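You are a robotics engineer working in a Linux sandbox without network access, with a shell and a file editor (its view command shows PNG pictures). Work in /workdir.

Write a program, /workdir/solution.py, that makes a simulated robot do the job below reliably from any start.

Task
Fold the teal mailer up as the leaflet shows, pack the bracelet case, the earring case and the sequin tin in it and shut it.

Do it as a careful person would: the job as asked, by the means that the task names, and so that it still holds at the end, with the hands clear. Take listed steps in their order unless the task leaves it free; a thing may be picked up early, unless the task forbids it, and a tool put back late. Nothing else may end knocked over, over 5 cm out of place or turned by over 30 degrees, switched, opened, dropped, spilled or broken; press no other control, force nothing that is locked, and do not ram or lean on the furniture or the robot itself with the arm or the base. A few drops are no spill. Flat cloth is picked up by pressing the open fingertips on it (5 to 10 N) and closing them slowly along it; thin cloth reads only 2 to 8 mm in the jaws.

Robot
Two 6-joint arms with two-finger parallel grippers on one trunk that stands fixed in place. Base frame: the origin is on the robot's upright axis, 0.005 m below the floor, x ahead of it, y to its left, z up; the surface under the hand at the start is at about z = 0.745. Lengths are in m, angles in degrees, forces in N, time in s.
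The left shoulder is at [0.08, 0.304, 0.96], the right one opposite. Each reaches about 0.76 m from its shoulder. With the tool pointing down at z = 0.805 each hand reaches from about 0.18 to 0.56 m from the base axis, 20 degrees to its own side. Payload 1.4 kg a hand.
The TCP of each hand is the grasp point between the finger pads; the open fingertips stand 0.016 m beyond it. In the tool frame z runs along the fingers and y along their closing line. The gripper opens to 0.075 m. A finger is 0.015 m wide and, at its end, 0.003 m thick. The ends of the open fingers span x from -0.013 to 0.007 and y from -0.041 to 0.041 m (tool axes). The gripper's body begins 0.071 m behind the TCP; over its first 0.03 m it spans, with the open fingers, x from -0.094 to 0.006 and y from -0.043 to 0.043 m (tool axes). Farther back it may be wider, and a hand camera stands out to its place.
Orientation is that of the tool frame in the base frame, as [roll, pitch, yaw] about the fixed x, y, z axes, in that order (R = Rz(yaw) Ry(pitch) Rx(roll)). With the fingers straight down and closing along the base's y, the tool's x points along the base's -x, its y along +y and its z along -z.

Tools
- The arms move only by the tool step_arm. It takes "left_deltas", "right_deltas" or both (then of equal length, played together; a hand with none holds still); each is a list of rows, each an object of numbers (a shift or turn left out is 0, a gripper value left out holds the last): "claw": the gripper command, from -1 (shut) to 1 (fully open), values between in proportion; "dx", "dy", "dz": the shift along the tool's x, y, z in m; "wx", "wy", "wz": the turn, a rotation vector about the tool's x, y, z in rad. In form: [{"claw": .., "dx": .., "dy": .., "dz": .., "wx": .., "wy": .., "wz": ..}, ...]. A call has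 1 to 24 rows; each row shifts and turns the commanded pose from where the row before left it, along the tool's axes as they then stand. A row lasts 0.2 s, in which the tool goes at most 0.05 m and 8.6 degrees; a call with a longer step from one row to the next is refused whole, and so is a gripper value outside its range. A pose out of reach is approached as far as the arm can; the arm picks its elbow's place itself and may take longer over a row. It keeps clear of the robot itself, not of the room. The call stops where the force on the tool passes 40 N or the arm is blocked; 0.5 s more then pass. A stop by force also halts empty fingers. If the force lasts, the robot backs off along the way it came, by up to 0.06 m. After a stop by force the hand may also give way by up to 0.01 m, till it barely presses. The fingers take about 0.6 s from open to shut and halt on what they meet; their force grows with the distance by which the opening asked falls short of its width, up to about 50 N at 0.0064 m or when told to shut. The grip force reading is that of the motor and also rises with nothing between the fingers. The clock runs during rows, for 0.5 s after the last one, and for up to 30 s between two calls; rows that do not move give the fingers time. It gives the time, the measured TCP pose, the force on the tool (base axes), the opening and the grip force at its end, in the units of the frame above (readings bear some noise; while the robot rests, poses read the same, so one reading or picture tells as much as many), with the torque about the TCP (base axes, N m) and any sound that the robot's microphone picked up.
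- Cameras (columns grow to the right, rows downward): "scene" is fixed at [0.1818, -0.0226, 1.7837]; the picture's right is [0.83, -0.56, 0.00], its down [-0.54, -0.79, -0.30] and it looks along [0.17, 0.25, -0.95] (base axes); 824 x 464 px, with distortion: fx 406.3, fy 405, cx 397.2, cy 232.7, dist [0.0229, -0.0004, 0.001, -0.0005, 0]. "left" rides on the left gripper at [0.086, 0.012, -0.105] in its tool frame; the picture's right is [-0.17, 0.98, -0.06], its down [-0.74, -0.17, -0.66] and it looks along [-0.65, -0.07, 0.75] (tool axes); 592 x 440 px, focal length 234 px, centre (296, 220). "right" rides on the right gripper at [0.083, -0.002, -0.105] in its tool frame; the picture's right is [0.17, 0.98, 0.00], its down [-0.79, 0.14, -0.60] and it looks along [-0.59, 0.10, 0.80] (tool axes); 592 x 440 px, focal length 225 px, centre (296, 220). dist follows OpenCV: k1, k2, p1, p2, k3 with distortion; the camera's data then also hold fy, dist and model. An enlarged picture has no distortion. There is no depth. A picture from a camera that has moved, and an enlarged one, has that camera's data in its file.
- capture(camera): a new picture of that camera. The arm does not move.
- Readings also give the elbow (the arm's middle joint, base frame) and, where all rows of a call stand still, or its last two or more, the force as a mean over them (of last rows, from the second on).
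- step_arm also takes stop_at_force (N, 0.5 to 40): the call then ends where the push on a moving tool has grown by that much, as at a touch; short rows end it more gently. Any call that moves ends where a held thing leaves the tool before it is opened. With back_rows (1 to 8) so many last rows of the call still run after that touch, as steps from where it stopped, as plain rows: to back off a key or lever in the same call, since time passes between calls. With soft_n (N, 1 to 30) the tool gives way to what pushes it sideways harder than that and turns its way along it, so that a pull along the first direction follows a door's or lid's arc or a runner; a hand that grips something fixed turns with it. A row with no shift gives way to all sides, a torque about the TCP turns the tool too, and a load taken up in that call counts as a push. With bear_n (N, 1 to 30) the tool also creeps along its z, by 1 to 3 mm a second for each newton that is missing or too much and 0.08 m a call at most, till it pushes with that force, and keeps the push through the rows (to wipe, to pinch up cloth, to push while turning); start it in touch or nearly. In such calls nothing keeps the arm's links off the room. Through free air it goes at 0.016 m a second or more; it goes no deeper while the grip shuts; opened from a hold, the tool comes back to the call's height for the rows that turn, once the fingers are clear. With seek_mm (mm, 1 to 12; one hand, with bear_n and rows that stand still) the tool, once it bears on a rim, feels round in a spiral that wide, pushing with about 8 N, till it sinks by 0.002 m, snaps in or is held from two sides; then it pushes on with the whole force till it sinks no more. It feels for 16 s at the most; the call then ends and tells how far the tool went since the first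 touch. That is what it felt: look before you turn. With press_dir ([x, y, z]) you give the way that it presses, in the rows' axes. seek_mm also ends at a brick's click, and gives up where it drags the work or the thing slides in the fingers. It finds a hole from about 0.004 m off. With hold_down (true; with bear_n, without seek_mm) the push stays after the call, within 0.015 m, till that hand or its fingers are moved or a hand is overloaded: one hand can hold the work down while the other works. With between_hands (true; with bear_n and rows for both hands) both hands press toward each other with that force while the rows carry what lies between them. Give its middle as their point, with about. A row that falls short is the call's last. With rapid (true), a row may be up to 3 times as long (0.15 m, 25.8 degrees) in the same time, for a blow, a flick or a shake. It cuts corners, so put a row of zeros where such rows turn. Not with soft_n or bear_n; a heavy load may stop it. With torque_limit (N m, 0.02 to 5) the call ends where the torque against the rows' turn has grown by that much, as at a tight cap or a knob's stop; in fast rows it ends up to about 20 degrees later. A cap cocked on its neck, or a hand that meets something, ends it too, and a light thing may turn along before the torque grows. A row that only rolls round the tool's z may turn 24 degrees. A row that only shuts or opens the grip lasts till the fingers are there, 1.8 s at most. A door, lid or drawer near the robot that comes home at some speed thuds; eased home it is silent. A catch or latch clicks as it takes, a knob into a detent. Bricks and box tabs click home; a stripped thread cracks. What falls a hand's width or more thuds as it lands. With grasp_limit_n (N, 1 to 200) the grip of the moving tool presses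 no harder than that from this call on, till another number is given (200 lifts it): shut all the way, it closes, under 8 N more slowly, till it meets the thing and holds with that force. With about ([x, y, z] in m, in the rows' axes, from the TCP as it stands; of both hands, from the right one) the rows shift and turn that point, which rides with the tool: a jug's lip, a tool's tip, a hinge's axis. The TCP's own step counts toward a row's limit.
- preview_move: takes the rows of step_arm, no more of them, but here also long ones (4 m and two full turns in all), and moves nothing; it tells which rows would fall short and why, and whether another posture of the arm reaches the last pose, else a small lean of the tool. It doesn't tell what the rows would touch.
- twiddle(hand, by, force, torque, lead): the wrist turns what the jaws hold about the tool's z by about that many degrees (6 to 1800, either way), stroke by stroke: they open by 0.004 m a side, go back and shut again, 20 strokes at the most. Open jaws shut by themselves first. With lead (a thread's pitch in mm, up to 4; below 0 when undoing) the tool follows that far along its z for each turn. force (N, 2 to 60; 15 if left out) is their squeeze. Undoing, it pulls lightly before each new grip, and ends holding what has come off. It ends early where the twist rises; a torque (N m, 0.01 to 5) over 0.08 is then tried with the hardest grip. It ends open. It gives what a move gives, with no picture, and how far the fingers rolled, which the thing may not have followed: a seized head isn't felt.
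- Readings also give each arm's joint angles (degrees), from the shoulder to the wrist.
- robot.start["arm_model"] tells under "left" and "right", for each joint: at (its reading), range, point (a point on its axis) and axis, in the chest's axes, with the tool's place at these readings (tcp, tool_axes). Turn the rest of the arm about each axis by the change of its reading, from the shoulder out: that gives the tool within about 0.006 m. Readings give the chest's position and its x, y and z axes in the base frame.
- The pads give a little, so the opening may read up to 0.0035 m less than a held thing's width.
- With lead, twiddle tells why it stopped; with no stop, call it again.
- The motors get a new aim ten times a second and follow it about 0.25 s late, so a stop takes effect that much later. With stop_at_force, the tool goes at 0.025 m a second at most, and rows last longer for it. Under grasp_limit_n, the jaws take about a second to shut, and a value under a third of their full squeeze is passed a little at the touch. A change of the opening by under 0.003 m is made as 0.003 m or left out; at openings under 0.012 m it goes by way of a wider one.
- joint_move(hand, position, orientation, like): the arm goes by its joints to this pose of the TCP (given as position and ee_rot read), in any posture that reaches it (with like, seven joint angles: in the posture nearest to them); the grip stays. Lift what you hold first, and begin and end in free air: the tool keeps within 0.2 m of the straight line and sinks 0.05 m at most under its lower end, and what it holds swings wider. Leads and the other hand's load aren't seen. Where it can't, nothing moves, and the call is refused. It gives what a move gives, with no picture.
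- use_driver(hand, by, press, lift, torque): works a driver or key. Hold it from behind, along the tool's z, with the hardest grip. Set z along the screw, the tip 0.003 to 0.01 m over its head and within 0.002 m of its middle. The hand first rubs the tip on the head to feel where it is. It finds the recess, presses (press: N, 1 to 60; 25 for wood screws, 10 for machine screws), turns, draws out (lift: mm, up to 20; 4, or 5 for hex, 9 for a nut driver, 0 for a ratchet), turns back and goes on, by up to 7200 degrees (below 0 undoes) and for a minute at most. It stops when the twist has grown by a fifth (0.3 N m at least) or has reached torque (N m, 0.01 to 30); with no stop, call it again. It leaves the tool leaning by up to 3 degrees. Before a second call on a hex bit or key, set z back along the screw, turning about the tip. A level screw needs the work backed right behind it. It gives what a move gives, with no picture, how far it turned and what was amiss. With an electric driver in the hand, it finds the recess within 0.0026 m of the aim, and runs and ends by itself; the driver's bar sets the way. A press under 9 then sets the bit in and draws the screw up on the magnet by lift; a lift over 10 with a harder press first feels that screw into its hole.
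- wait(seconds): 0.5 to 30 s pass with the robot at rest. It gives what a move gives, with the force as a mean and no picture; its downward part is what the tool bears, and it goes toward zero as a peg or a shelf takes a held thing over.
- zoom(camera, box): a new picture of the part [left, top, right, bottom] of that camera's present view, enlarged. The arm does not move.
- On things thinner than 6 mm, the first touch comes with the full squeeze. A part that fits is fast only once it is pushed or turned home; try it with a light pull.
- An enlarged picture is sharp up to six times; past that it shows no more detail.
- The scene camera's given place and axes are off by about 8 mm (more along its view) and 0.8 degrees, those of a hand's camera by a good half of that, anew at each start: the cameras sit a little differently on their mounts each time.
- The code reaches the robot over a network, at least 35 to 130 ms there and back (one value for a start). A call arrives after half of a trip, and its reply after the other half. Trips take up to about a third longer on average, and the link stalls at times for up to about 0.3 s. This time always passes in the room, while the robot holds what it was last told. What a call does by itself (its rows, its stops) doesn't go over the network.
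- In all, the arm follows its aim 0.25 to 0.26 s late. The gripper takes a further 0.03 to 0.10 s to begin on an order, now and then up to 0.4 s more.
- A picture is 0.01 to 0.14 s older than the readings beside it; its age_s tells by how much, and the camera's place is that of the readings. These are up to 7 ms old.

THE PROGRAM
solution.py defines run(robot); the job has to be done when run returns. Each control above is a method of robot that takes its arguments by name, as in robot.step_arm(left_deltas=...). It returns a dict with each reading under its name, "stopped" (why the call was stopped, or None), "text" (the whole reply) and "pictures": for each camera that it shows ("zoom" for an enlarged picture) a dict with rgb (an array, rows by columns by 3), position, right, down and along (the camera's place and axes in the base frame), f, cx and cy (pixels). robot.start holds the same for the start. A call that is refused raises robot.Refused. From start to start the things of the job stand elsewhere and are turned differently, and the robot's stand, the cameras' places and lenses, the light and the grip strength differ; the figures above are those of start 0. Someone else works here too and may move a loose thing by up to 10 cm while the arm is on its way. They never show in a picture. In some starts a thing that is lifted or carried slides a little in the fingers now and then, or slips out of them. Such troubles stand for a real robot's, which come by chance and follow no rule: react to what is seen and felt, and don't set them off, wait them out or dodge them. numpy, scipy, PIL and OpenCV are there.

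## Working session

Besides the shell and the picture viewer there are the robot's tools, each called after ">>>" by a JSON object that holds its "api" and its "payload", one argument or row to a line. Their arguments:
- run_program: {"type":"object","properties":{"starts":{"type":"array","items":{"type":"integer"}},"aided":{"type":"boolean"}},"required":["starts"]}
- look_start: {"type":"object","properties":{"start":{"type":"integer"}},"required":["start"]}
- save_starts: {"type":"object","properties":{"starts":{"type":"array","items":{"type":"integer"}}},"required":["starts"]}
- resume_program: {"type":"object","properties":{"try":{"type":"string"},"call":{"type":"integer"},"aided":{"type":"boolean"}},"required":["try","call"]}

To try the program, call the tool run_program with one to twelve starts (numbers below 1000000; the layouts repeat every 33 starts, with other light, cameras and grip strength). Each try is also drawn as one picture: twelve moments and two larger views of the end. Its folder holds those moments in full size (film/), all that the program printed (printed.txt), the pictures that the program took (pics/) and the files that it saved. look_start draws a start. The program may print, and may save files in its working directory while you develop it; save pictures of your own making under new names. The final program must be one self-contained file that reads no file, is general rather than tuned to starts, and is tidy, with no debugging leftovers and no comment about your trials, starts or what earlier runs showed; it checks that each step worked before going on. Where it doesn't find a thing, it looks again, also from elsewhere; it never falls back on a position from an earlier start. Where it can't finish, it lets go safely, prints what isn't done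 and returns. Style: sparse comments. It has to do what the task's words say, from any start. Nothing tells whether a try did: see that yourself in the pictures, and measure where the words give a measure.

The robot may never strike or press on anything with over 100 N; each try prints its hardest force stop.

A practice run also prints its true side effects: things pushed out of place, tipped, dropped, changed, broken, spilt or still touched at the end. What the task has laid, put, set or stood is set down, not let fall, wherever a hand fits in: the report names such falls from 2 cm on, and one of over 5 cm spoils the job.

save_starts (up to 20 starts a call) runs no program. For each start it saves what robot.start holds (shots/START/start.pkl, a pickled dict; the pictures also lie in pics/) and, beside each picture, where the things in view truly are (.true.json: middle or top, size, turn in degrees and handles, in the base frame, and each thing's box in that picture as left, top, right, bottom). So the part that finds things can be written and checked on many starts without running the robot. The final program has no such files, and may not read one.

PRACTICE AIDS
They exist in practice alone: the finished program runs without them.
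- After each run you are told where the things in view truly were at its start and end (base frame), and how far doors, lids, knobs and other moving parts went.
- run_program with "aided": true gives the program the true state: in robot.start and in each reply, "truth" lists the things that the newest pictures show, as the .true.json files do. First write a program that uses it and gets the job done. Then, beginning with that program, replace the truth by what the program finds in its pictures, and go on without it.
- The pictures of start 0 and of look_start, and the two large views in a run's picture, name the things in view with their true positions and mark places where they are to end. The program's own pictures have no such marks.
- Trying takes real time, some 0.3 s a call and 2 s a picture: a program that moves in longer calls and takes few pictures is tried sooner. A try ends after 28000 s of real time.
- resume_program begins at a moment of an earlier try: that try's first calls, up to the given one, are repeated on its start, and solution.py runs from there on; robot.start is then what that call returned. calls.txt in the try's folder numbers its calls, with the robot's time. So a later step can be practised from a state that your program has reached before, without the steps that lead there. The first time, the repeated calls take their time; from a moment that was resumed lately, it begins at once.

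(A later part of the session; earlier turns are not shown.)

View /workdir/runs/142_start347/film.png

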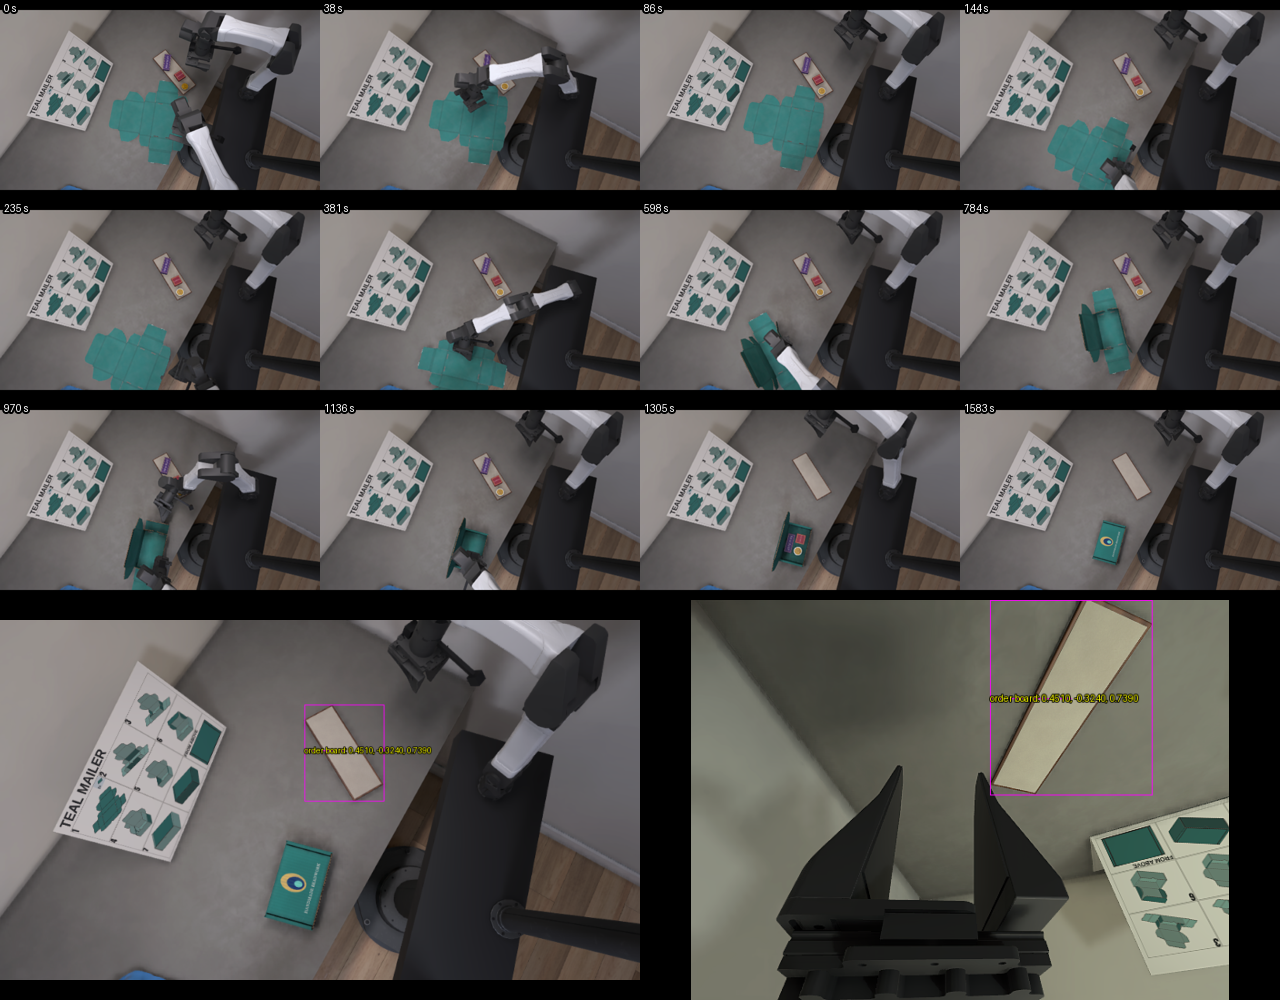

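>>> {"api": "run_program", "payload": {
  "starts": [354,355,356,357,358,359,360,361,362,367,385,388]
}}

```text
start 354: the program ran to its end; ended at 1479 s after 795 calls; force stops 0; side effects: none; picture: runs/143_start354/film.png
truly, at the start (base frame, m): teal mailer middle [0.458, 0.162, 0.741], turned -68.0 degrees; bracelet case middle [0.414, -0.104, 0.757], turned -35.0 degrees; teal mailer inside top [0.461, 0.164, 0.742], turned -68.0 degrees; earring case middle [0.509, -0.188, 0.757], turned -138.0 degrees; sequin tin middle [0.556, -0.234, 0.757], turned -35.0 degrees; teal mailer front wall middle [0.372, 0.127, 0.741], turned to 0.0 degrees (shut 90.0, open 0.0); teal mailer left front ear middle [0.326, 0.24, 0.741], turned to -0.0 degrees (shut 90.0, open 0.0); order board middle [0.485, -0.16, 0.744], turned 58.0 degrees; teal mailer right front ear middle [0.42, 0.014, 0.741], turned to -0.0 degrees (shut 90.0, open 0.0); teal mailer left outer wall middle [0.408, 0.282, 0.741], turned to 0.0 degrees (shut 90.0, open 0.0); teal mailer left wall top middle [0.395, 0.314, 0.741], turned to 0.0 degrees (shut 90.0, open 0.0); teal mailer right outer wall middle [0.507, 0.042, 0.741], turned to 0.0 degrees (shut 90.0, open 0.0); teal mailer left inner wall middle [0.382, 0.346, 0.741], turned to 0.0 degrees (shut 90.0, open 0.0); teal mailer right inner wall middle [0.534, -0.022, 0.741], turned to 0.0 degrees (shut 90.0, open 0.0); teal mailer right wall top middle [0.52, 0.01, 0.741], turned to 0.0 degrees (shut 90.0, open 0.0); teal mailer back wall middle [0.544, 0.197, 0.741], turned to -0.0 degrees (shut 90.0, open 0.0)
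truly, at the end (base frame, m): teal mailer left wall top middle [0.452, 0.342, 0.804], turned to 89.0 degrees (shut 90.0, open 0.0); teal mailer left outer wall middle [0.452, 0.346, 0.773], turned to 89.6 degrees (shut 90.0, open 0.0); teal mailer left lid wing middle [0.454, 0.333, 0.778], turned to 93.2 degrees (shut 90.0, open 0.0); order board middle [0.486, -0.159, 0.744], turned 58.0 degrees; teal mailer front wall middle [0.4, 0.242, 0.772], turned to 89.2 degrees (shut 90.0, open 0.0); teal mailer tuck flap middle [0.403, 0.242, 0.771], turned to 88.6 degrees (shut 90.0, open 0.0); teal mailer lid middle [0.461, 0.247, 0.802], turned to 91.0 degrees (shut 90.0, open 0.0); teal mailer back wall middle [0.522, 0.253, 0.773], turned to 91.2 degrees (shut 90.0, open 0.0)
truly, parts that move: teal mailer front wall turns from 90 (shut) to 0 (open) degrees: 0 at the start, 0 to 156.2 on the way, 89.2 at the end; teal mailer left front ear turns from 90 (shut) to 0 (open) degrees: -0 at the start, -54.2 to 152.7 on the way, 89.5 at the end; teal mailer right front ear turns from 90 (shut) to 0 (open) degrees: -0 at the start, -54.2 to 153.4 on the way, 89.5 at the end; teal mailer left outer wall turns from 90 (shut) to 0 (open) degrees: 0 at the start, -0.1 to 90.4 on the way, 89.6 at the end; teal mailer left wall top turns from 90 (shut) to 0 (open) degrees: 0 at the start, -0.5 to 100 on the way, 89 at the end; teal mailer right outer wall turns from 90 (shut) to 0 (open) degrees: 0 at the start, 0 to 90.4 on the way, 89.6 at the end; teal mailer left inner wall turns from 90 (shut) to 0 (open) degrees: 0 at the start, -0.8 to 111.2 on the way, 90.3 at the end; teal mailer right inner wall turns from 90 (shut) to 0 (open) degrees: 0 at the start, -6.1 to 111.1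 on the way, 86 at the end
While trying to pack the sequin tin: the sequin tin is not in the mailer.
While trying to fold the right wing: stopped in row 9 (right hand): the held thing left the tool; the commanded pose is now the measured one.
The mailer is packed and shut.

start 355: the program ran to its end; ended at 1490 s after 805 calls; force stops 1, the hardest at 67 N; side effects: none; picture: runs/143_start355/film.png
truly, at the start (base frame, m): teal mailer middle [0.413, 0.279, 0.748], turned -125.0 degrees; bracelet case middle [0.558, -0.04, 0.764], turned -39.0 degrees; teal mailer inside top [0.416, 0.276, 0.75], turned -125.0 degrees; earring case middle [0.465, -0.018, 0.764], turned 59.0 degrees; sequin tin middle [0.369, -0.036, 0.764], turned 58.0 degrees; teal mailer right inner wall middle [0.297, 0.117, 0.748], turned to 0.0 degrees (shut 90.0, open 0.0); teal mailer right front ear middle [0.267, 0.232, 0.748], turned to -0.0 degrees (shut 90.0, open 0.0); teal mailer front wall middle [0.337, 0.333, 0.748], turned to 0.0 degrees (shut 90.0, open 0.0); teal mailer right outer wall middle [0.338, 0.173, 0.748], turned to 0.0 degrees (shut 90.0, open 0.0); teal mailer right wall top middle [0.317, 0.144, 0.748], turned to 0.0 degrees (shut 90.0, open 0.0); order board middle [0.478, -0.032, 0.751], turned -96.0 degrees; teal mailer right back ear middle [0.417, 0.126, 0.748], turned to 0.0 degrees (shut 90.0, open 0.0); teal mailer back wall middle [0.489, 0.225, 0.748], turned to -0.0 degrees (shut 90.0, open 0.0); teal mailer left front ear middle [0.409, 0.432, 0.748], turned to -0.0 degrees (shut 90.0, open 0.0); teal mailer right lid wing middle [0.5, 0.081, 0.748], turned to 0.0 degrees (shut 90.0, open 0.0); teal mailer left outer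 wall middle [0.488, 0.385, 0.748], turned to 0.0 degrees (shut 90.0, open 0.0)
truly, at the end (base frame, m): teal mailer left wall top middle [0.312, 0.252, 0.811], turned to 90.2 degrees (shut 90.0, open 0.0); teal mailer left outer wall middle [0.311, 0.255, 0.78], turned to 89.6 degrees (shut 90.0, open 0.0); teal mailer left inner wall middle [0.313, 0.248, 0.78], turned to 89.1 degrees (shut 90.0, open 0.0); teal mailer left lid wing middle [0.315, 0.243, 0.785], turned to 93.4 degrees (shut 90.0, open 0.0); teal mailer left front ear middle [0.279, 0.242, 0.779], turned to 89.5 degrees (shut 90.0, open 0.0); order board middle [0.48, -0.031, 0.751], turned -96.0 degrees; teal mailer right wall top middle [0.368, 0.07, 0.811], turned to 90.8 degrees (shut 90.0, open 0.0); teal mailer right front ear middle [0.336, 0.06, 0.779], turned to 89.5 degrees (shut 90.0, open 0.0); teal mailer right outer wall middle [0.369, 0.067, 0.78], turned to 89.6 degrees (shut 90.0, open 0.0); teal mailer lid middle [0.34, 0.161, 0.809], turned to 91.0 degrees (shut 90.0, open 0.0); polishing cloth middle [0.482, 0.882, 0.764], its own corners [[0.524, 0.964, 0.747], [0.472, 0.965, 0.754], [0.47, 0.786, 0.747], [0.565, 0.879, 0.76]], 29% lying open; teal mailer right inner wall middle [0.367, 0.074, 0.78], turned to 88.5 degrees (shut 90.0, open 0.0); teal mailer back wall middle [0.398, 0.179, 0.78], turned to 91.2 degrees (shut 90.0, open 0.0); teal mailer right lid wing middle [0.366, 0.079, 0.785], turned to 93.1 degrees (shut 90.0, open 0.0)
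truly, parts that move: teal mailer right inner wall turns from 90 (shut) to 0 (open) degrees: 0 at the start, 0 to 113.1 on the way, 88.5 at the end; teal mailer right front ear turns from 90 (shut) to 0 (open) degrees: -0 at the start, -32.5 to 154.5 on the way, 89.5 at the end; teal mailer front wall turns from 90 (shut) to 0 (open) degrees: 0 at the start, 0 to 150.3 on the way, 89.2 at the end; teal mailer right outer wall turns from 90 (shut) to 0 (open) degrees: 0 at the start, 0 to 90.4 on the way, 89.6 at the end; teal mailer right wall top turns from 90 (shut) to 0 (open) degrees: 0 at the start, -1.5 to 98.7 on the way, 90.8 at the end; teal mailer right back ear turns from 90 (shut) to 0 (open) degrees: 0 at the start, -67.4 to 153.5 on the way, 89.5 at the end; teal mailer back wall turns from 90 (shut) to 0 (open) degrees: -0 at the start, -0.2 to 157.9 on the way, 91.2 at the end; teal mailer left front ear turns from 90 (shut) to 0 (open) degrees: -0 at the start, -32.5 to 153.7 on the way, 89.5 at the end
While trying to lock the left wall: stopped in row 2 (right hand): the force on the tool passed its limit at 67 N (the readings are from after the stop); the commanded pose is now the measured one.
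The mailer is packed and shut.

start 356: the program ran to its end; ended at 1441 s after 796 calls; force stops 0; side effects: none; picture: runs/143_start356/film.png
truly, at the start (base frame, m): teal mailer middle [0.327, 0.155, 0.741], turned -90.0 degrees; bracelet case middle [0.367, -0.185, 0.757], turned 157.0 degrees; teal mailer inside top [0.331, 0.155, 0.743], turned -90.0 degrees; earring case middle [0.464, -0.226, 0.757], turned 80.0 degrees; sequin tin middle [0.534, -0.235, 0.757], turned -91.0 degrees; teal mailer front wall middle [0.235, 0.154, 0.741], turned to 0.0 degrees (shut 90.0, open 0.0); teal mailer right outer wall middle [0.328, 0.025, 0.741], turned to 0.0 degrees (shut 90.0, open 0.0); teal mailer back wall middle [0.42, 0.156, 0.741], turned to -0.0 degrees (shut 90.0, open 0.0); teal mailer right front ear middle [0.236, 0.032, 0.741], turned to -0.0 degrees (shut 90.0, open 0.0); teal mailer right wall top middle [0.328, -0.01, 0.741], turned to 0.0 degrees (shut 90.0, open 0.0); teal mailer right back ear middle [0.42, 0.033, 0.741], turned to 0.0 degrees (shut 90.0, open 0.0); teal mailer left outer wall middle [0.326, 0.285, 0.741], turned to 0.0 degrees (shut 90.0, open 0.0); teal mailer right inner wall middle [0.329, -0.044, 0.741], turned to 0.0 degrees (shut 90.0, open 0.0); teal mailer left front ear middle [0.235, 0.277, 0.741], turned to -0.0 degrees (shut 90.0, open 0.0); teal mailer left back ear middle [0.418, 0.278, 0.741], turned to 0.0 degrees (shut 90.0, open 0.0); teal mailer left wall top middle [0.326, 0.32, 0.741], turned to 0.0 degrees (shut 90.0, open 0.0)
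truly, at the end (base frame, m): teal mailer middle [0.41, 0.07, 0.741], turned -85.0 degrees; order board middle [0.419, -0.226, 0.744], turned 73.0 degrees; polishing cloth middle [0.464, 0.716, 0.757], its own corners [[0.51, 0.796, 0.74], [0.458, 0.8, 0.747], [0.447, 0.621, 0.74], [0.548, 0.708, 0.753]], 29% lying open; teal mailer right wall top middle [0.418, -0.025, 0.804], turned to 92.2 degrees (shut 90.0, open 0.0); teal mailer right front ear middle [0.383, -0.028, 0.772], turned to 89.5 degrees (shut 90.0, open 0.0); teal mailer right outer wall middle [0.418, -0.028, 0.773], turned to 89.6 degrees (shut 90.0, open 0.0); teal mailer right inner wall middle [0.417, -0.021, 0.773], turned to 87.1 degrees (shut 90.0, open 0.0); teal mailer right lid wing middle [0.417, -0.016, 0.779], turned to 93.1 degrees (shut 90.0, open 0.0); teal mailer left wall top middle [0.403, 0.165, 0.805], turned to 88.6 degrees (shut 90.0, open 0.0)
truly, parts that move: teal mailer front wall turns from 90 (shut) to 0 (open) degrees: 0 at the start, 0 to 149.7 on the way, 89.2 at the end; teal mailer right outer wall turns from 90 (shut) to 0 (open) degrees: 0 at the start, 0 to 90.4 on the way, 89.6 at the end; teal mailer back wall turns from 90 (shut) to 0 (open) degrees: -0 at the start, -0.3 to 155.8 on the way, 91.2 at the end; teal mailer right front ear turns from 90 (shut) to 0 (open) degrees: -0 at the start, -30.7 to 151.8 on the way, 89.5 at the end; teal mailer right wall top turns from 90 (shut) to 0 (open) degrees: 0 at the start, -0.3 to 104.5 on the way, 92.2 at the end; teal mailer right back ear turns from 90 (shut) to 0 (open) degrees: 0 at the start, -60.6 to 154.8 on the way, 89.5 at the end; teal mailer left outer wall turns from 90 (shut) to 0 (open) degrees: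 0 at the start, 0 to 90.5 on the way, 89.6 at the end; teal mailer right inner wall turns from 90 (shut) to 0 (open) degrees: 0 at the start, -2.8 to 106 on the way, 87.1 at the end
While trying to start the front wall: the fingers do not catch the flap.
The mailer is packed and shut.

start 357: the program ran to its end; ended at 1487 s after 786 calls; force stops 0; side effects: none; picture: runs/143_start357/film.png
truly, at the start (base frame, m): teal mailer middle [0.375, 0.022, 0.735], turned -96.0 degrees; bracelet case middle [0.425, -0.367, 0.751], turned -1.0 degrees; teal mailer inside top [0.379, 0.022, 0.736], turned -96.0 degrees; earring case middle [0.359, -0.309, 0.751], turned -159.0 degrees; sequin tin middle [0.28, -0.254, 0.751], turned -113.0 degrees; order board middle [0.372, -0.324, 0.738], turned -126.0 degrees; teal mailer front wall middle [0.283, 0.031, 0.735], turned to 0.0 degrees (shut 90.0, open 0.0); teal mailer right front ear middle [0.272, -0.091, 0.735], turned to -0.0 degrees (shut 90.0, open 0.0); teal mailer left front ear middle [0.296, 0.153, 0.735], turned to -0.0 degrees (shut 90.0, open 0.0); teal mailer right inner wall middle [0.356, -0.176, 0.735], turned to 0.0 degrees (shut 90.0, open 0.0); teal mailer right outer wall middle [0.363, -0.107, 0.735], turned to 0.0 degrees (shut 90.0, open 0.0); teal mailer left outer wall middle [0.388, 0.152, 0.735], turned to 0.0 degrees (shut 90.0, open 0.0); teal mailer right wall top middle [0.359, -0.142, 0.735], turned to 0.0 degrees (shut 90.0, open 0.0); teal mailer back wall middle [0.468, 0.013, 0.735], turned to -0.0 degrees (shut 90.0, open 0.0); teal mailer left wall top middle [0.391, 0.186, 0.735], turned to 0.0 degrees (shut 90.0, open 0.0); teal mailer left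 inner wall middle [0.395, 0.221, 0.735], turned to 0.0 degrees (shut 90.0, open 0.0)
truly, at the end (base frame, m): teal mailer middle [0.427, 0.075, 0.735], turned -80.0 degrees; order board middle [0.372, -0.324, 0.738], turned -126.0 degrees; teal mailer left wall top middle [0.411, 0.169, 0.798], turned to 89.4 degrees (shut 90.0, open 0.0); polishing cloth middle [0.679, 0.568, 0.751], its own corners [[0.747, 0.63, 0.734], [0.699, 0.649, 0.741], [0.635, 0.482, 0.734], [0.756, 0.536, 0.746]], 29% lying open
truly, parts that move: teal mailer front wall turns from 90 (shut) to 0 (open) degrees: 0 at the start, 0 to 149.1 on the way, 89.2 at the end; teal mailer right front ear turns from 90 (shut) to 0 (open) degrees: -0 at the start, -29.3 to 154.3 on the way, 89.5 at the end; teal mailer left front ear turns from 90 (shut) to 0 (open) degrees: -0 at the start, -29.3 to 154.4 on the way, 89.5 at the end; teal mailer right inner wall turns from 90 (shut) to 0 (open) degrees: 0 at the start, 0 to 110.5 on the way, 90.1 at the end; teal mailer right outer wall turns from 90 (shut) to 0 (open) degrees: 0 at the start, -0.1 to 90.4 on the way, 89.6 at the end; teal mailer left outer wall turns from 90 (shut) to 0 (open) degrees: 0 at the start, -0.1 to 90.4 on the way, 89.6 at the end; teal mailer right wall top turns from 90 (shut) to 0 (open) degrees: 0 at the start, -0.7 to 99.7 on the way, 89.3 at the end; teal mailer back wall turns from 90 (shut) to 0 (open) degrees: -0 at the start, -0.1 to 156.4 on the way, 91.2 at the end
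While trying to pack the sequin tin: the sequin tin has moved.
While trying to pack the sequin tin: the sequin tin has moved.
While trying to pack the sequin tin: the sequin tin has moved.
While trying to pack the sequin tin: the sequin tin is not in sight.
While trying to pack the sequin tin: the sequin tin has moved.
The mailer is packed and shut.

start 358: the program ran to its end; ended at 1502 s after 825 calls; force stops 0; side effects: none; picture: runs/143_start358/film.png
truly, at the start (base frame, m): teal mailer middle [0.316, 0.206, 0.736], turned -80.0 degrees; bracelet case middle [0.527, -0.137, 0.752], turned -46.0 degrees; teal mailer inside top [0.32, 0.206, 0.738], turned -80.0 degrees; earring case middle [0.433, -0.16, 0.752], turned -152.0 degrees; sequin tin middle [0.345, -0.151, 0.752], turned -71.0 degrees; teal mailer back wall middle [0.408, 0.222, 0.736], turned to -0.0 degrees (shut 90.0, open 0.0); order board middle [0.448, -0.152, 0.739], turned -79.0 degrees; teal mailer left back ear middle [0.385, 0.342, 0.736], turned to 0.0 degrees (shut 90.0, open 0.0); teal mailer lid middle [0.498, 0.238, 0.736], turned to 0.0 degrees (shut 90.0, open 0.0); teal mailer left outer wall middle [0.293, 0.334, 0.736], turned to 0.0 degrees (shut 90.0, open 0.0); teal mailer right back ear middle [0.428, 0.101, 0.736], turned to 0.0 degrees (shut 90.0, open 0.0); teal mailer left lid wing middle [0.479, 0.347, 0.736], turned to 0.0 degrees (shut 90.0, open 0.0); teal mailer left wall top middle [0.287, 0.368, 0.736], turned to 0.0 degrees (shut 90.0, open 0.0); teal mailer front wall middle [0.225, 0.189, 0.736], turned to 0.0 degrees (shut 90.0, open 0.0); teal mailer right outer wall middle [0.339, 0.078, 0.736], turned to 0.0 degrees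 (shut 90.0, open 0.0); teal mailer right lid wing middle [0.518, 0.129, 0.736], turned to 0.0 degrees (shut 90.0, open 0.0)
truly, at the end (base frame, m): teal mailer middle [0.408, 0.11, 0.736], turned -85.0 degrees; polishing cloth middle [0.328, 0.771, 0.753], its own corners [[0.365, 0.87, 0.735], [0.307, 0.853, 0.742], [0.329, 0.675, 0.736], [0.416, 0.777, 0.746]], 29% lying open; order board middle [0.452, -0.149, 0.739], turned -79.0 degrees; teal mailer right wall top middle [0.416, 0.015, 0.799], turned to 90.3 degrees (shut 90.0, open 0.0); teal mailer right outer wall middle [0.417, 0.012, 0.768], turned to 89.6 degrees (shut 90.0, open 0.0); teal mailer right inner wall middle [0.416, 0.019, 0.768], turned to 89.1 degrees (shut 90.0, open 0.0); teal mailer right lid wing middle [0.416, 0.025, 0.773], turned to 94.1 degrees (shut 90.0, open 0.0); teal mailer left wall top middle [0.4, 0.205, 0.799], turned to 89.8 degrees (shut 90.0, open 0.0); teal mailer left front ear middle [0.366, 0.202, 0.767], turned to 89.5 degrees (shut 90.0, open 0.0); teal mailer left outer wall middle [0.4, 0.208, 0.768], turned to 89.6 degrees (shut 90.0, open 0.0); teal mailer left inner wall middle [0.401, 0.201, 0.768], turned to 89.6 degrees (shut 90.0, open 0.0); teal mailer left lid wing middle [0.401, 0.197, 0.773], turned to 89.2 degrees (shut 90.0, open 0.0)
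truly, parts that move: teal mailer back wall turns from 90 (shut) to 0 (open) degrees: -0 at the start, -0.1 to 155.6 on the way, 91.2 at the end; teal mailer left back ear turns from 90 (shut) to 0 (open) degrees: 0 at the start, -58.9 to 154.2 on the way, 89.6 at the end; teal mailer lid turns from 90 (shut) to 0 (open) degrees: 0 at the start, -31.6 to 91 on the way, 91 at the end; teal mailer left outer wall turns from 90 (shut) to 0 (open) degrees: 0 at the start, -0.1 to 90.5 on the way, 89.6 at the end; teal mailer right back ear turns from 90 (shut) to 0 (open) degrees: 0 at the start, -58.9 to 161.9 on the way, 89.5 at the end; teal mailer left lid wing turns from 90 (shut) to 0 (open) degrees: 0 at the start, -1.3 to 172 on the way, 89.2 at the end; teal mailer left wall top turns from 90 (shut) to 0 (open) degrees: 0 at the start, -0.5 to 102.5 on the way, 89.8 at the end; teal mailer front wall turns from 90 (shut) to 0 (open) degrees: 0 at the start, 0 to 149.6 on the way, 89.2 at the end
While trying to lock the right wall: an arm fell short.
The mailer is packed and shut.

start 359: the program ran to its end; ended at 1428 s after 767 calls; force stops 0; side effects: none; picture: runs/143_start359/film.png
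truly, at the start (base frame, m): teal mailer middle [0.358, 0.163, 0.736], turned -54.0 degrees; bracelet case middle [0.528, -0.131, 0.752], turned 20.0 degrees; teal mailer inside top [0.361, 0.165, 0.738], turned -54.0 degrees; earring case middle [0.42, -0.105, 0.752], turned -37.0 degrees; sequin tin middle [0.334, -0.126, 0.752], turned 75.0 degrees; teal mailer front wall middle [0.283, 0.107, 0.736], turned to 0.0 degrees (shut 90.0, open 0.0); teal mailer left front ear middle [0.211, 0.206, 0.736], turned to -0.0 degrees (shut 90.0, open 0.0); teal mailer right front ear middle [0.357, 0.01, 0.736], turned to -0.0 degrees (shut 90.0, open 0.0); teal mailer left outer wall middle [0.281, 0.267, 0.736], turned to 0.0 degrees (shut 90.0, open 0.0); teal mailer left wall top middle [0.26, 0.295, 0.736], turned to 0.0 degrees (shut 90.0, open 0.0); teal mailer back wall middle [0.433, 0.218, 0.736], turned to -0.0 degrees (shut 90.0, open 0.0); order board middle [0.44, -0.116, 0.739], turned -91.0 degrees; teal mailer left back ear middle [0.359, 0.315, 0.736], turned to 0.0 degrees (shut 90.0, open 0.0); teal mailer left inner wall middle [0.239, 0.323, 0.736], turned to 0.0 degrees (shut 90.0, open 0.0); teal mailer right outer wall middle [0.435, 0.058, 0.736], turned to 0.0 degrees (shut 90.0, open 0.0); teal mailer right wall top middle [0.456, 0.03, 0.736], turned to 0.0 degrees (shut 90.0, open 0.0)
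truly, at the end (base frame, m): teal mailer middle [0.403, 0.09, 0.736], turned -81.0 degrees; order board middle [0.44, -0.116, 0.739], turned -91.0 degrees; polishing cloth middle [0.434, 0.799, 0.753], its own corners [[0.474, 0.882, 0.736], [0.422, 0.881, 0.743], [0.425, 0.703, 0.736], [0.517, 0.798, 0.748]], 29% lying open; teal mailer right wall top middle [0.418, -0.004, 0.799], turned to 93.3 degrees (shut 90.0, open 0.0); teal mailer right front ear middle [0.384, -0.01, 0.767], turned to 89.5 degrees (shut 90.0, open 0.0); teal mailer right outer wall middle [0.419, -0.008, 0.768], turned to 89.6 degrees (shut 90.0, open 0.0); teal mailer right inner wall middle [0.418, -0.001, 0.768], turned to 86.1 degrees (shut 90.0, open 0.0); teal mailer right lid wing middle [0.417, 0.005, 0.774], turned to 94.0 degrees (shut 90.0, open 0.0); teal mailer left wall top middle [0.389, 0.184, 0.8], turned to 89.8 degrees (shut 90.0, open 0.0); teal mailer left outer wall middle [0.388, 0.187, 0.768], turned to 89.6 degrees (shut 90.0, open 0.0); teal mailer front wall middle [0.342, 0.08, 0.768], turned to 89.2 degrees (shut 90.0, open 0.0); teal mailer left front ear middle [0.355, 0.178, 0.767], turned to 89.5 degrees (shut 90.0, open 0.0); teal mailer tuck flap middle [0.345, 0.081, 0.767], turned to 88.6 degrees (shut 90.0, open 0.0); teal mailer left inner wall middle [0.389, 0.18, 0.769], turned to 89.6 degrees (shut 90.0, open 0.0)
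truly, parts that move: teal mailer front wall turns from 90 (shut) to 0 (open) degrees: 0 at the start, 0 to 149.5 on the way, 89.2 at the end; teal mailer left front ear turns from 90 (shut) to 0 (open) degrees: -0 at the start, -30.5 to 151.9 on the way, 89.5 at the end; teal mailer right front ear turns from 90 (shut) to 0 (open) degrees: -0 at the start, -30.5 to 156.1 on the way, 89.5 at the end; teal mailer left outer wall turns from 90 (shut) to 0 (open) degrees: 0 at the start, -0.1 to 90.5 on the way, 89.6 at the end; teal mailer left wall top turns from 90 (shut) to 0 (open) degrees: 0 at the start, -1.1 to 103.8 on the way, 89.8 at the end; teal mailer back wall turns from 90 (shut) to 0 (open) degrees: -0 at the start, -0 to 153.3 on the way, 91.2 at the end; teal mailer left back ear turns from 90 (shut) to 0 (open) degrees: 0 at the start, -52.3 to 153.6 on the way, 89.6 at the end; teal mailer left inner wall turns from 90 (shut) to 0 (open) degrees: 0 at the start, -3.7 to 100.8 on the way, 89.6 at the end
The mailer is packed and shut.

start 360: the program ran to its end; ended at 1394 s after 767 calls; force stops 0; side effects: none; picture: runs/143_start360/film.png
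truly, at the start (base frame, m): teal mailer middle [0.297, 0.36, 0.745], turned -70.0 degrees; bracelet case middle [0.388, -0.035, 0.761], turned 15.0 degrees; teal mailer inside top [0.3, 0.362, 0.746], turned -70.0 degrees; earring case middle [0.5, -0.006, 0.761], turned 77.0 degrees; sequin tin middle [0.568, 0.001, 0.761], turned 180.0 degrees; teal mailer right outer wall middle [0.342, 0.239, 0.745], turned to 0.0 degrees (shut 90.0, open 0.0); teal mailer right front ear middle [0.253, 0.214, 0.745], turned to -0.0 degrees (shut 90.0, open 0.0); teal mailer front wall middle [0.21, 0.328, 0.745], turned to 0.0 degrees (shut 90.0, open 0.0); teal mailer right wall top middle [0.354, 0.206, 0.745], turned to 0.0 degrees (shut 90.0, open 0.0); teal mailer right back ear middle [0.425, 0.278, 0.745], turned to 0.0 degrees (shut 90.0, open 0.0); teal mailer back wall middle [0.384, 0.393, 0.745], turned to -0.0 degrees (shut 90.0, open 0.0); teal mailer right inner wall middle [0.366, 0.174, 0.745], turned to 0.0 degrees (shut 90.0, open 0.0); teal mailer left outer wall middle [0.251, 0.482, 0.745], turned to 0.0 degrees (shut 90.0, open 0.0); order board middle [0.478, -0.023, 0.748], turned 107.0 degrees; teal mailer left front ear middle [0.168, 0.443, 0.745], turned to -0.0 degrees (shut 90.0, open 0.0); teal mailer right lid wing middle [0.509, 0.322, 0.745], turned to 0.0 degrees (shut 90.0, open 0.0)
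truly, at the end (base frame, m): teal mailer middle [0.364, 0.144, 0.745], turned -65.0 degrees; teal mailer left wall top middle [0.323, 0.23, 0.808], turned to 90.6 degrees (shut 90.0, open 0.0); teal mailer left outer wall middle [0.322, 0.233, 0.776], turned to 89.6 degrees (shut 90.0, open 0.0); order board middle [0.478, -0.022, 0.748], turned 107.0 degrees; teal mailer right front ear middle [0.373, 0.043, 0.775], turned to 89.5 degrees (shut 90.0, open 0.0); teal mailer right wall top middle [0.404, 0.057, 0.808], turned to 92.5 degrees (shut 90.0, open 0.0); teal mailer left inner wall middle [0.325, 0.226, 0.777], turned to 88.8 degrees (shut 90.0, open 0.0); teal mailer left lid wing middle [0.328, 0.221, 0.782], turned to 92.7 degrees (shut 90.0, open 0.0); teal mailer left front ear middle [0.292, 0.215, 0.775], turned to 89.5 degrees (shut 90.0, open 0.0); teal mailer right outer wall middle [0.406, 0.054, 0.776], turned to 89.6 degrees (shut 90.0, open 0.0); teal mailer right inner wall middle [0.403, 0.061, 0.776], turned to 86.8 degrees (shut 90.0, open 0.0); teal mailer right lid wing middle [0.399, 0.068, 0.782], turned to 98.5 degrees (shut 90.0, open 0.0); polishing cloth middle [0.368, 0.905, 0.761], its own corners [[0.399, 0.992, 0.744], [0.347, 0.987, 0.751], [0.368, 0.809, 0.744], [0.451, 0.913, 0.756]], 29% lying open
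truly, parts that move: teal mailer right outer wall turns from 90 (shut) to 0 (open) degrees: 0 at the start, -0.4 to 90.4 on the way, 89.6 at the end; teal mailer right front ear turns from 90 (shut) to 0 (open) degrees: -0 at the start, -30.7 to 153.1 on the way, 89.5 at the end; teal mailer front wall turns from 90 (shut) to 0 (open) degrees: 0 at the start, 0 to 149.7 on the way, 89.2 at the end; teal mailer right wall top turns from 90 (shut) to 0 (open) degrees: 0 at the start, -1.3 to 95.5 on the way, 92.5 at the end; teal mailer right back ear turns from 90 (shut) to 0 (open) degrees: 0 at the start, -66.9 to 157.7 on the way, 89.5 at the end; teal mailer back wall turns from 90 (shut) to 0 (open) degrees: -0 at the start, -0 to 157.9 on the way, 91.2 at the end; teal mailer right inner wall turns from 90 (shut) to 0 (open) degrees: 0 at the start, -1.1 to 110.9 on the way, 86.8 at the end; teal mailer left outer wall turns from 90 (shut) to 0 (open) degrees: 0 at the start, -0.1 to 90.5 on the way, 89.6 at the end
The mailer is packed and shut.

start 361: the program ran to its end; ended at 1761 s after 866 calls; force stops 0; side effects: none; picture: runs/143_start361/film.png
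truly, at the start (base frame, m): teal mailer middle [0.403, 0.079, 0.732], turned -108.0 degrees; bracelet case middle [0.464, -0.286, 0.748], turned 151.0 degrees; teal mailer inside top [0.407, 0.078, 0.734], turned -108.0 degrees; earring case middle [0.365, -0.242, 0.748], turned -115.0 degrees; sequin tin middle [0.281, -0.215, 0.748], turned 130.0 degrees; teal mailer front wall middle [0.315, 0.108, 0.732], turned to 0.0 degrees (shut 90.0, open 0.0); order board middle [0.376, -0.254, 0.735], turned -123.0 degrees; teal mailer right inner wall middle [0.34, -0.11, 0.732], turned to 0.0 degrees (shut 90.0, open 0.0); teal mailer right front ear middle [0.278, -0.008, 0.732], turned to -0.0 degrees (shut 90.0, open 0.0); teal mailer left front ear middle [0.355, 0.224, 0.732], turned to -0.0 degrees (shut 90.0, open 0.0); teal mailer right wall top middle [0.351, -0.077, 0.732], turned to 0.0 degrees (shut 90.0, open 0.0); teal mailer right outer wall middle [0.362, -0.044, 0.732], turned to 0.0 degrees (shut 90.0, open 0.0); teal mailer left outer wall middle [0.444, 0.202, 0.732], turned to 0.0 degrees (shut 90.0, open 0.0); teal mailer back wall middle [0.492, 0.05, 0.732], turned to -0.0 degrees (shut 90.0, open 0.0); teal mailer left wall top middle [0.455, 0.236, 0.732], turned to 0.0 degrees (shut 90.0, open 0.0); teal mailer right back ear middle [0.452, -0.066, 0.732], turned to 0.0 degrees (shut 90.0, open 0.0)
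truly, at the end (base frame, m): teal mailer middle [0.32, 0.46, 0.732], turned 44.0 degrees; teal mailer left wall top middle [0.252, 0.394, 0.795], turned to 87.7 degrees (shut 90.0, open 0.0); teal mailer front wall middle [0.363, 0.416, 0.763], turned to 89.9 degrees (shut 90.0, open 0.0); teal mailer left inner wall middle [0.255, 0.396, 0.764], turned to 91.6 degrees (shut 90.0, open 0.0); teal mailer left outer wall middle [0.25, 0.391, 0.764], turned to 89.6 degrees (shut 90.0, open 0.0); order board middle [0.376, -0.254, 0.735], turned -123.0 degrees
truly, parts that move: teal mailer front wall turns from 90 (shut) to 0 (open) degrees: 0 at the start, 0 to 154.3 on the way, 89.9 at the end; teal mailer right inner wall turns from 90 (shut) to 0 (open) degrees: 0 at the start, -3.3 to 114.5 on the way, 89.5 at the end; teal mailer right front ear turns from 90 (shut) to 0 (open) degrees: -0 at the start, -48.1 to 154.7 on the way, 89.5 at the end; teal mailer left front ear turns from 90 (shut) to 0 (open) degrees: -0 at the start, -48.1 to 153.9 on the way, 89.5 at the end; teal mailer right wall top turns from 90 (shut) to 0 (open) degrees: 0 at the start, -0.3 to 105.4 on the way, 89.8 at the end; teal mailer right outer wall turns from 90 (shut) to 0 (open) degrees: 0 at the start, -0.1 to 90.5 on the way, 89.6 at the end; teal mailer left outer wall turns from 90 (shut) to 0 (open) degrees: 0 at the start, 0 to 90.5 on the way, 89.6 at the end; teal mailer back wall turns from 90 (shut) to 0 (open) degrees: -0 at the start, -0.2 to 147.5 on the way, 90.1 at the end
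While trying to shut the lid: the mailer has moved.
While trying to shut the lid: the mailer is not where it was.
While trying to shut the lid: the mailer is not where it was.
While trying to shut the lid: the mailer is not where it was.
While trying to shut the lid: the mailer is not where it was.
While trying to shut the lid: the mailer is not where it was.
While trying to shut the lid: the mailer is not where it was.
While trying to shut the lid: the mailer is not where it was.
Not done: shut the lid.

start 362: the program ran to its end; ended at 1408 s after 777 calls; force stops 1, the hardest at 40 N; side effects: none; picture: runs/143_start362/film.png
truly, at the start (base frame, m): teal mailer middle [0.434, -0.034, 0.744], turned -84.0 degrees; bracelet case middle [0.372, -0.341, 0.76], turned -158.0 degrees; teal mailer inside top [0.438, -0.033, 0.745], turned -84.0 degrees; earring case middle [0.472, -0.32, 0.76], turned 134.0 degrees; sequin tin middle [0.552, -0.334, 0.76], turned 106.0 degrees; teal mailer front wall middle [0.341, -0.044, 0.744], turned to 0.0 degrees (shut 90.0, open 0.0); teal mailer left front ear middle [0.329, 0.078, 0.744], turned to -0.0 degrees (shut 90.0, open 0.0); teal mailer right front ear middle [0.356, -0.165, 0.744], turned to -0.0 degrees (shut 90.0, open 0.0); order board middle [0.436, -0.33, 0.747], turned 94.0 degrees; teal mailer left outer wall middle [0.419, 0.096, 0.744], turned to 0.0 degrees (shut 90.0, open 0.0); teal mailer left wall top middle [0.416, 0.13, 0.744], turned to 0.0 degrees (shut 90.0, open 0.0); teal mailer right outer wall middle [0.448, -0.163, 0.744], turned to 0.0 degrees (shut 90.0, open 0.0); teal mailer left inner wall middle [0.412, 0.164, 0.744], turned to 0.0 degrees (shut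 90.0, open 0.0); teal mailer right inner wall middle [0.455, -0.232, 0.744], turned to 0.0 degrees (shut 90.0, open 0.0); teal mailer right wall top middle [0.452, -0.198, 0.744], turned to 0.0 degrees (shut 90.0, open 0.0); teal mailer back wall middle [0.526, -0.024, 0.744], turned to -0.0 degrees (shut 90.0, open 0.0)
truly, at the end (base frame, m): teal mailer middle [0.42, 0.074, 0.744], turned -82.0 degrees; order board middle [0.439, -0.328, 0.747], turned 94.0 degrees
truly, parts that move: teal mailer front wall turns from 90 (shut) to 0 (open) degrees: 0 at the start, 0 to 151.4 on the way, 89.2 at the end; teal mailer left front ear turns from 90 (shut) to 0 (open) degrees: -0 at the start, -37.8 to 154.2 on the way, 89.5 at the end; teal mailer right front ear turns from 90 (shut) to 0 (open) degrees: -0 at the start, -37.8 to 153.9 on the way, 89.5 at the end; teal mailer left outer wall turns from 90 (shut) to 0 (open) degrees: 0 at the start, -0.1 to 90.5 on the way, 89.6 at the end; teal mailer left wall top turns from 90 (shut) to 0 (open) degrees: 0 at the start, -0.8 to 106.4 on the way, 89.6 at the end; teal mailer right outer wall turns from 90 (shut) to 0 (open) degrees: 0 at the start, 0 to 90.4 on the way, 89.6 at the end; teal mailer left inner wall turns from 90 (shut) to 0 (open) degrees: 0 at the start, -4.1 to 105.9 on the way, 89.7 at the end; teal mailer right inner wall turns from 90 (shut) to 0 (open) degrees: 0 at the start, -1.5 to 111 on the way, 89 at the end
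While trying to start the front wall: stopped in row 18 (right hand): the force on the tool passed its limit at 40 N (the readings are from after the stop); the commanded pose is now the measured one.
The mailer is packed and shut.

start 367: the program ran to its end; ended at 1394 s after 783 calls; force stops 2, the hardest at 66 N; side effects: none; picture: runs/143_start367/film.png
truly, at the start (base frame, m): teal mailer middle [0.431, 0.388, 0.744], turned -49.0 degrees; bracelet case middle [0.592, -0.025, 0.76], turned -60.0 degrees; teal mailer inside top [0.434, 0.391, 0.746], turned -49.0 degrees; earring case middle [0.513, 0.022, 0.76], turned 76.0 degrees; sequin tin middle [0.443, 0.087, 0.76], turned 46.0 degrees; teal mailer front wall middle [0.361, 0.327, 0.744], turned to 0.0 degrees (shut 90.0, open 0.0); teal mailer left front ear middle [0.281, 0.419, 0.744], turned to -0.0 degrees (shut 90.0, open 0.0); teal mailer right front ear middle [0.443, 0.236, 0.744], turned to -0.0 degrees (shut 90.0, open 0.0); teal mailer left outer wall middle [0.345, 0.486, 0.744], turned to 0.0 degrees (shut 90.0, open 0.0); teal mailer right outer wall middle [0.517, 0.291, 0.744], turned to 0.0 degrees (shut 90.0, open 0.0); teal mailer back wall middle [0.501, 0.45, 0.744], turned to -0.0 degrees (shut 90.0, open 0.0); teal mailer left wall top middle [0.322, 0.512, 0.744], turned to 0.0 degrees (shut 90.0, open 0.0); teal mailer right wall top middle [0.54, 0.265, 0.744], turned to 0.0 degrees (shut 90.0, open 0.0); teal mailer left inner wall middle [0.299, 0.538, 0.744], turned to 0.0 degrees (shut 90.0, open 0.0); teal mailer left back ear middle [0.419, 0.541, 0.744], turned to 0.0 degrees (shut 90.0, open 0.0); teal mailer right back ear middle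 [0.581, 0.357, 0.744], turned to 0.0 degrees (shut 90.0, open 0.0)
truly, at the end (base frame, m): teal mailer middle [0.341, 0.315, 0.744], turned -94.0 degrees; bracelet case middle [0.589, -0.035, 0.76], turned -51.0 degrees; teal mailer inside top [0.345, 0.315, 0.746], turned -94.0 degrees; earring case middle [0.504, 0.0, 0.76], turned 84.0 degrees; sequin tin middle [0.439, 0.05, 0.76], turned 54.0 degrees; teal mailer left inner wall middle [0.351, 0.463, 0.817], turned to 12.3 degrees (shut 90.0, open 0.0); order board middle [0.524, -0.001, 0.747], turned -111.0 degrees; teal mailer left lid wing middle [0.423, 0.42, 0.867], turned to -0.7 degrees (shut 90.0, open 0.0); teal mailer left wall top middle [0.352, 0.466, 0.783], turned to 49.7 degrees (shut 90.0, open 0.0); teal mailer left front ear middle [0.313, 0.415, 0.775], turned to 84.2 degrees (shut 90.0, open 0.0); teal mailer left outer wall middle [0.35, 0.44, 0.762], turned to 34.1 degrees (shut 90.0, open 0.0); teal mailer right outer wall middle [0.334, 0.217, 0.776], turned to 89.7 degrees (shut 90.0, open 0.0); teal mailer right wall top middle [0.334, 0.22, 0.808], turned to 76.8 degrees (shut 90.0, open 0.0); teal mailer right inner wall middle [0.335, 0.224, 0.778], turned to 102.4 degrees (shut 90.0, open 0.0); teal mailer left back ear middle [0.383, 0.411, 0.775], turned to 83.1 degrees (shut 90.0, open 0.0); teal mailer tuck flap middle [0.422, 0.31, 0.953], turned to 13.5 degrees (shut 90.0, open 0.0)
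truly, parts that move: teal mailer front wall turns from 90 (shut) to 0 (open) degrees: 0 at the start, 0 to 150.6 on the way, 89.3 at the end; teal mailer left front ear turns from 90 (shut) to 0 (open) degrees: -0 at the start, -34.9 to 155.7 on the way, 84.2 at the end; teal mailer right front ear turns from 90 (shut) to 0 (open) degrees: -0 at the start, -34.9 to 152.5 on the way, 89.6 at the end; teal mailer left outer wall turns from 90 (shut) to 0 (open) degrees: 0 at the start, -0.1 to 90.4 on the way, 34.1 at the end; teal mailer right outer wall turns from 90 (shut) to 0 (open) degrees: 0 at the start, -0.2 to 90.4 on the way, 89.7 at the end; teal mailer back wall turns from 90 (shut) to 0 (open) degrees: -0 at the start, -0.4 to 145.4 on the way, 88.3 at the end; teal mailer left wall top turns from 90 (shut) to 0 (open) degrees: 0 at the start, -1.2 to 97.1 on the way, 49.7 at the end; teal mailer right wall top turns from 90 (shut) to 0 (open) degrees: 0 at the start, -0.2 to 93.1 on the way, 76.8 at the end
While trying to start the front wall: stopped in row 3 (left hand): the force on the tool passed its limit at 40 N (the readings are from after the stop); the commanded pose is now the measured one.
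While trying to lock the left wall: the left hand cannot reach [303.0, 513.0, 815.0].
While trying to lock the left wall: an arm fell short.
While trying to lock the left wall: an arm fell short.
While trying to lock the left wall: an arm fell short.
While trying to lock the left wall: an arm fell short.
While trying to lock the left wall: an arm fell short.
While trying to lock the left wall: an arm fell short.
While trying to lock the left wall: an arm fell short.
Not done: lock the left wall, press the right wall home, press the left wall home, pack the bracelet case, pack the earring case, pack the sequin tin, fold the right wing, fold the left wing, fold the tuck flap, shut the lid.

start 385: the program ran to its end; ended at 1391 s after 769 calls; force stops 1, the hardest at 40 N; side effects: none; picture: runs/143_start385/film.png
truly, at the start (base frame, m): teal mailer middle [0.428, 0.252, 0.741], turned -101.0 degrees; bracelet case middle [0.55, -0.058, 0.757], turned 6.0 degrees; teal mailer inside top [0.432, 0.252, 0.743], turned -101.0 degrees; earring case middle [0.449, -0.055, 0.757], turned 164.0 degrees; sequin tin middle [0.362, -0.089, 0.757], turned 165.0 degrees; teal mailer front wall middle [0.337, 0.269, 0.741], turned to 0.0 degrees (shut 90.0, open 0.0); teal mailer right front ear middle [0.316, 0.149, 0.741], turned to -0.0 degrees (shut 90.0, open 0.0); teal mailer right outer wall middle [0.404, 0.124, 0.741], turned to 0.0 degrees (shut 90.0, open 0.0); teal mailer right inner wall middle [0.392, 0.056, 0.741], turned to 0.0 degrees (shut 90.0, open 0.0); teal mailer right wall top middle [0.398, 0.09, 0.741], turned to 0.0 degrees (shut 90.0, open 0.0); teal mailer left front ear middle [0.36, 0.389, 0.741], turned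 to -0.0 degrees (shut 90.0, open 0.0); order board middle [0.484, -0.078, 0.744], turned -92.0 degrees; teal mailer back wall middle [0.52, 0.235, 0.741], turned to -0.0 degrees (shut 90.0, open 0.0); teal mailer left outer wall middle [0.452, 0.38, 0.741], turned to 0.0 degrees (shut 90.0, open 0.0); teal mailer right back ear middle [0.496, 0.115, 0.741], turned to 0.0 degrees (shut 90.0, open 0.0); teal mailer left wall top middle [0.458, 0.414, 0.741], turned to 0.0 degrees (shut 90.0, open 0.0)
truly, at the end (base frame, m): teal mailer middle [0.359, 0.115, 0.741], turned -79.0 degrees; teal mailer right wall top middle [0.377, 0.021, 0.804], turned to 92.2 degrees (shut 90.0, open 0.0); order board middle [0.484, -0.077, 0.744], turned -92.0 degrees; teal mailer right front ear middle [0.344, 0.015, 0.772], turned to 89.5 degrees (shut 90.0, open 0.0); teal mailer right outer wall middle [0.378, 0.018, 0.773], turned to 89.6 degrees (shut 90.0, open 0.0); teal mailer right inner wall middle [0.377, 0.025, 0.773], turned to 87.1 degrees (shut 90.0, open 0.0); teal mailer left wall top middle [0.34, 0.208, 0.804], turned to 89.6 degrees (shut 90.0, open 0.0); teal mailer right lid wing middle [0.376, 0.031, 0.779], turned to 93.3 degrees (shut 90.0, open 0.0); teal mailer left outer wall middle [0.339, 0.211, 0.773], turned to 89.6 degrees (shut 90.0, open 0.0); teal mailer left front ear middle [0.306, 0.201, 0.772], turned to 89.5 degrees (shut 90.0, open 0.0); teal mailer left lid wing middle [0.342, 0.199, 0.779], turned to 93.1 degrees (shut 90.0, open 0.0)
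truly, parts that move: teal mailer front wall turns from 90 (shut) to 0 (open) degrees: 0 at the start, 0 to 151.9 on the way, 89.2 at the end; teal mailer right front ear turns from 90 (shut) to 0 (open) degrees: -0 at the start, -39.5 to 154.4 on the way, 89.5 at the end; teal mailer right outer wall turns from 90 (shut) to 0 (open) degrees: 0 at the start, 0 to 90.4 on the way, 89.6 at the end; teal mailer right inner wall turns from 90 (shut) to 0 (open) degrees: 0 at the start, -2.8 to 110.8 on the way, 87.1 at the end; teal mailer right wall top turns from 90 (shut) to 0 (open) degrees: 0 at the start, -1.1 to 94.2 on the way, 92.2 at the end; teal mailer left front ear turns from 90 (shut) to 0 (open) degrees: -0 at the start, -39.5 to 155.1 on the way, 89.5 at the end; teal mailer back wall turns from 90 (shut) to 0 (open) degrees: -0 at the start, -0.4 to 159.8 on the way, 91.2 at the end; teal mailer left outer wall turns from 90 (shut) to 0 (open) degrees: 0 at the start, -0.1 to 90.4 on the way, 89.6 at the end
While trying to start the front wall: stopped in row 3 (left hand): the force on the tool passed its limit at 40 N (the readings are from after the stop); the commanded pose is now the measured one.
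The mailer is packed and shut.

start 388: the program ran to its end; ended at 1474 s after 806 calls; force stops 1, the hardest at 40 N; side effects: none; picture: runs/143_start388/film.png
truly, at the start (base frame, m): teal mailer middle [0.413, 0.279, 0.748], turned -125.0 degrees; bracelet case middle [0.558, -0.04, 0.764], turned -39.0 degrees; teal mailer inside top [0.416, 0.276, 0.75], turned -125.0 degrees; earring case middle [0.465, -0.018, 0.764], turned 59.0 degrees; sequin tin middle [0.369, -0.036, 0.764], turned 58.0 degrees; teal mailer right front ear middle [0.267, 0.232, 0.748], turned to -0.0 degrees (shut 90.0, open 0.0); teal mailer front wall middle [0.337, 0.333, 0.748], turned to 0.0 degrees (shut 90.0, open 0.0); teal mailer right outer wall middle [0.338, 0.173, 0.748], turned to 0.0 degrees (shut 90.0, open 0.0); teal mailer right wall top middle [0.317, 0.144, 0.748], turned to 0.0 degrees (shut 90.0, open 0.0); teal mailer right inner wall middle [0.297, 0.117, 0.748], turned to 0.0 degrees (shut 90.0, open 0.0); teal mailer right back ear middle [0.417, 0.126, 0.748], turned to 0.0 degrees (shut 90.0, open 0.0); teal mailer back wall middle [0.489, 0.225, 0.748], turned to -0.0 degrees (shut 90.0, open 0.0); teal mailer left front ear middle [0.409, 0.432, 0.748], turned to -0.0 degrees (shut 90.0, open 0.0); teal mailer left outer wall middle [0.488, 0.385, 0.748], turned to 0.0 degrees (shut 90.0, open 0.0); order board middle [0.478, -0.032, 0.751], turned -96.0 degrees; teal mailer left wall top middle [0.509, 0.413, 0.748], turned to 0.0 degrees (shut 90.0, open 0.0)
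truly, at the end (base frame, m): teal mailer middle [0.34, 0.18, 0.748], turned -71.0 degrees; teal mailer left wall top middle [0.309, 0.27, 0.811], turned to 89.9 degrees (shut 90.0, open 0.0); teal mailer left outer wall middle [0.308, 0.273, 0.78], turned to 89.6 degrees (shut 90.0, open 0.0); teal mailer left lid wing middle [0.312, 0.261, 0.785], turned to 92.7 degrees (shut 90.0, open 0.0); teal mailer left front ear middle [0.276, 0.258, 0.779], turned to 89.5 degrees (shut 90.0, open 0.0); order board middle [0.478, -0.032, 0.751], turned -96.0 degrees; teal mailer lid middle [0.34, 0.18, 0.809], turned to 91.0 degrees (shut 90.0, open 0.0); teal mailer back wall middle [0.398, 0.2, 0.78], turned to 91.2 degrees (shut 90.0, open 0.0); teal mailer right wall top middle [0.371, 0.09, 0.811], turned to 90.9 degrees (shut 90.0, open 0.0); teal mailer right front ear middle [0.339, 0.079, 0.779], turned to 89.5 degrees (shut 90.0, open 0.0)
truly, parts that move: teal mailer right front ear turns from 90 (shut) to 0 (open) degrees: -0 at the start, -30.1 to 154.6 on the way, 89.5 at the end; teal mailer front wall turns from 90 (shut) to 0 (open) degrees: 0 at the start, 0 to 149.4 on the way, 89.2 at the end; teal mailer right outer wall turns from 90 (shut) to 0 (open) degrees: 0 at the start, 0 to 90.4 on the way, 89.6 at the end; teal mailer right wall top turns from 90 (shut) to 0 (open) degrees: 0 at the start, -0.5 to 107.2 on the way, 90.9 at the end; teal mailer right inner wall turns from 90 (shut) to 0 (open) degrees: 0 at the start, -4.1 to 117.9 on the way, 88.5 at the end; teal mailer right back ear turns from 90 (shut) to 0 (open) degrees: 0 at the start, -68.6 to 156 on the way, 89.5 at the end; teal mailer back wall turns from 90 (shut) to 0 (open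) degrees: -0 at the start, -0.1 to 158.4 on the way, 91.2 at the end; teal mailer left front ear turns from 90 (shut) to 0 (open) degrees: -0 at the start, -30.1 to 154.5 on the way, 89.5 at the end
While trying to start the front wall: stopped in row 3 (left hand): the force on the tool passed its limit at 40 N (the readings are from after the stop); the commanded pose is now the measured one.
While trying to pack the sequin tin: the sequin tin is not in sight.
While trying to pack the sequin tin: the sequin tin is not in sight.
While trying to pack the sequin tin: the sequin tin is not in sight.
The mailer is packed and shut.
```

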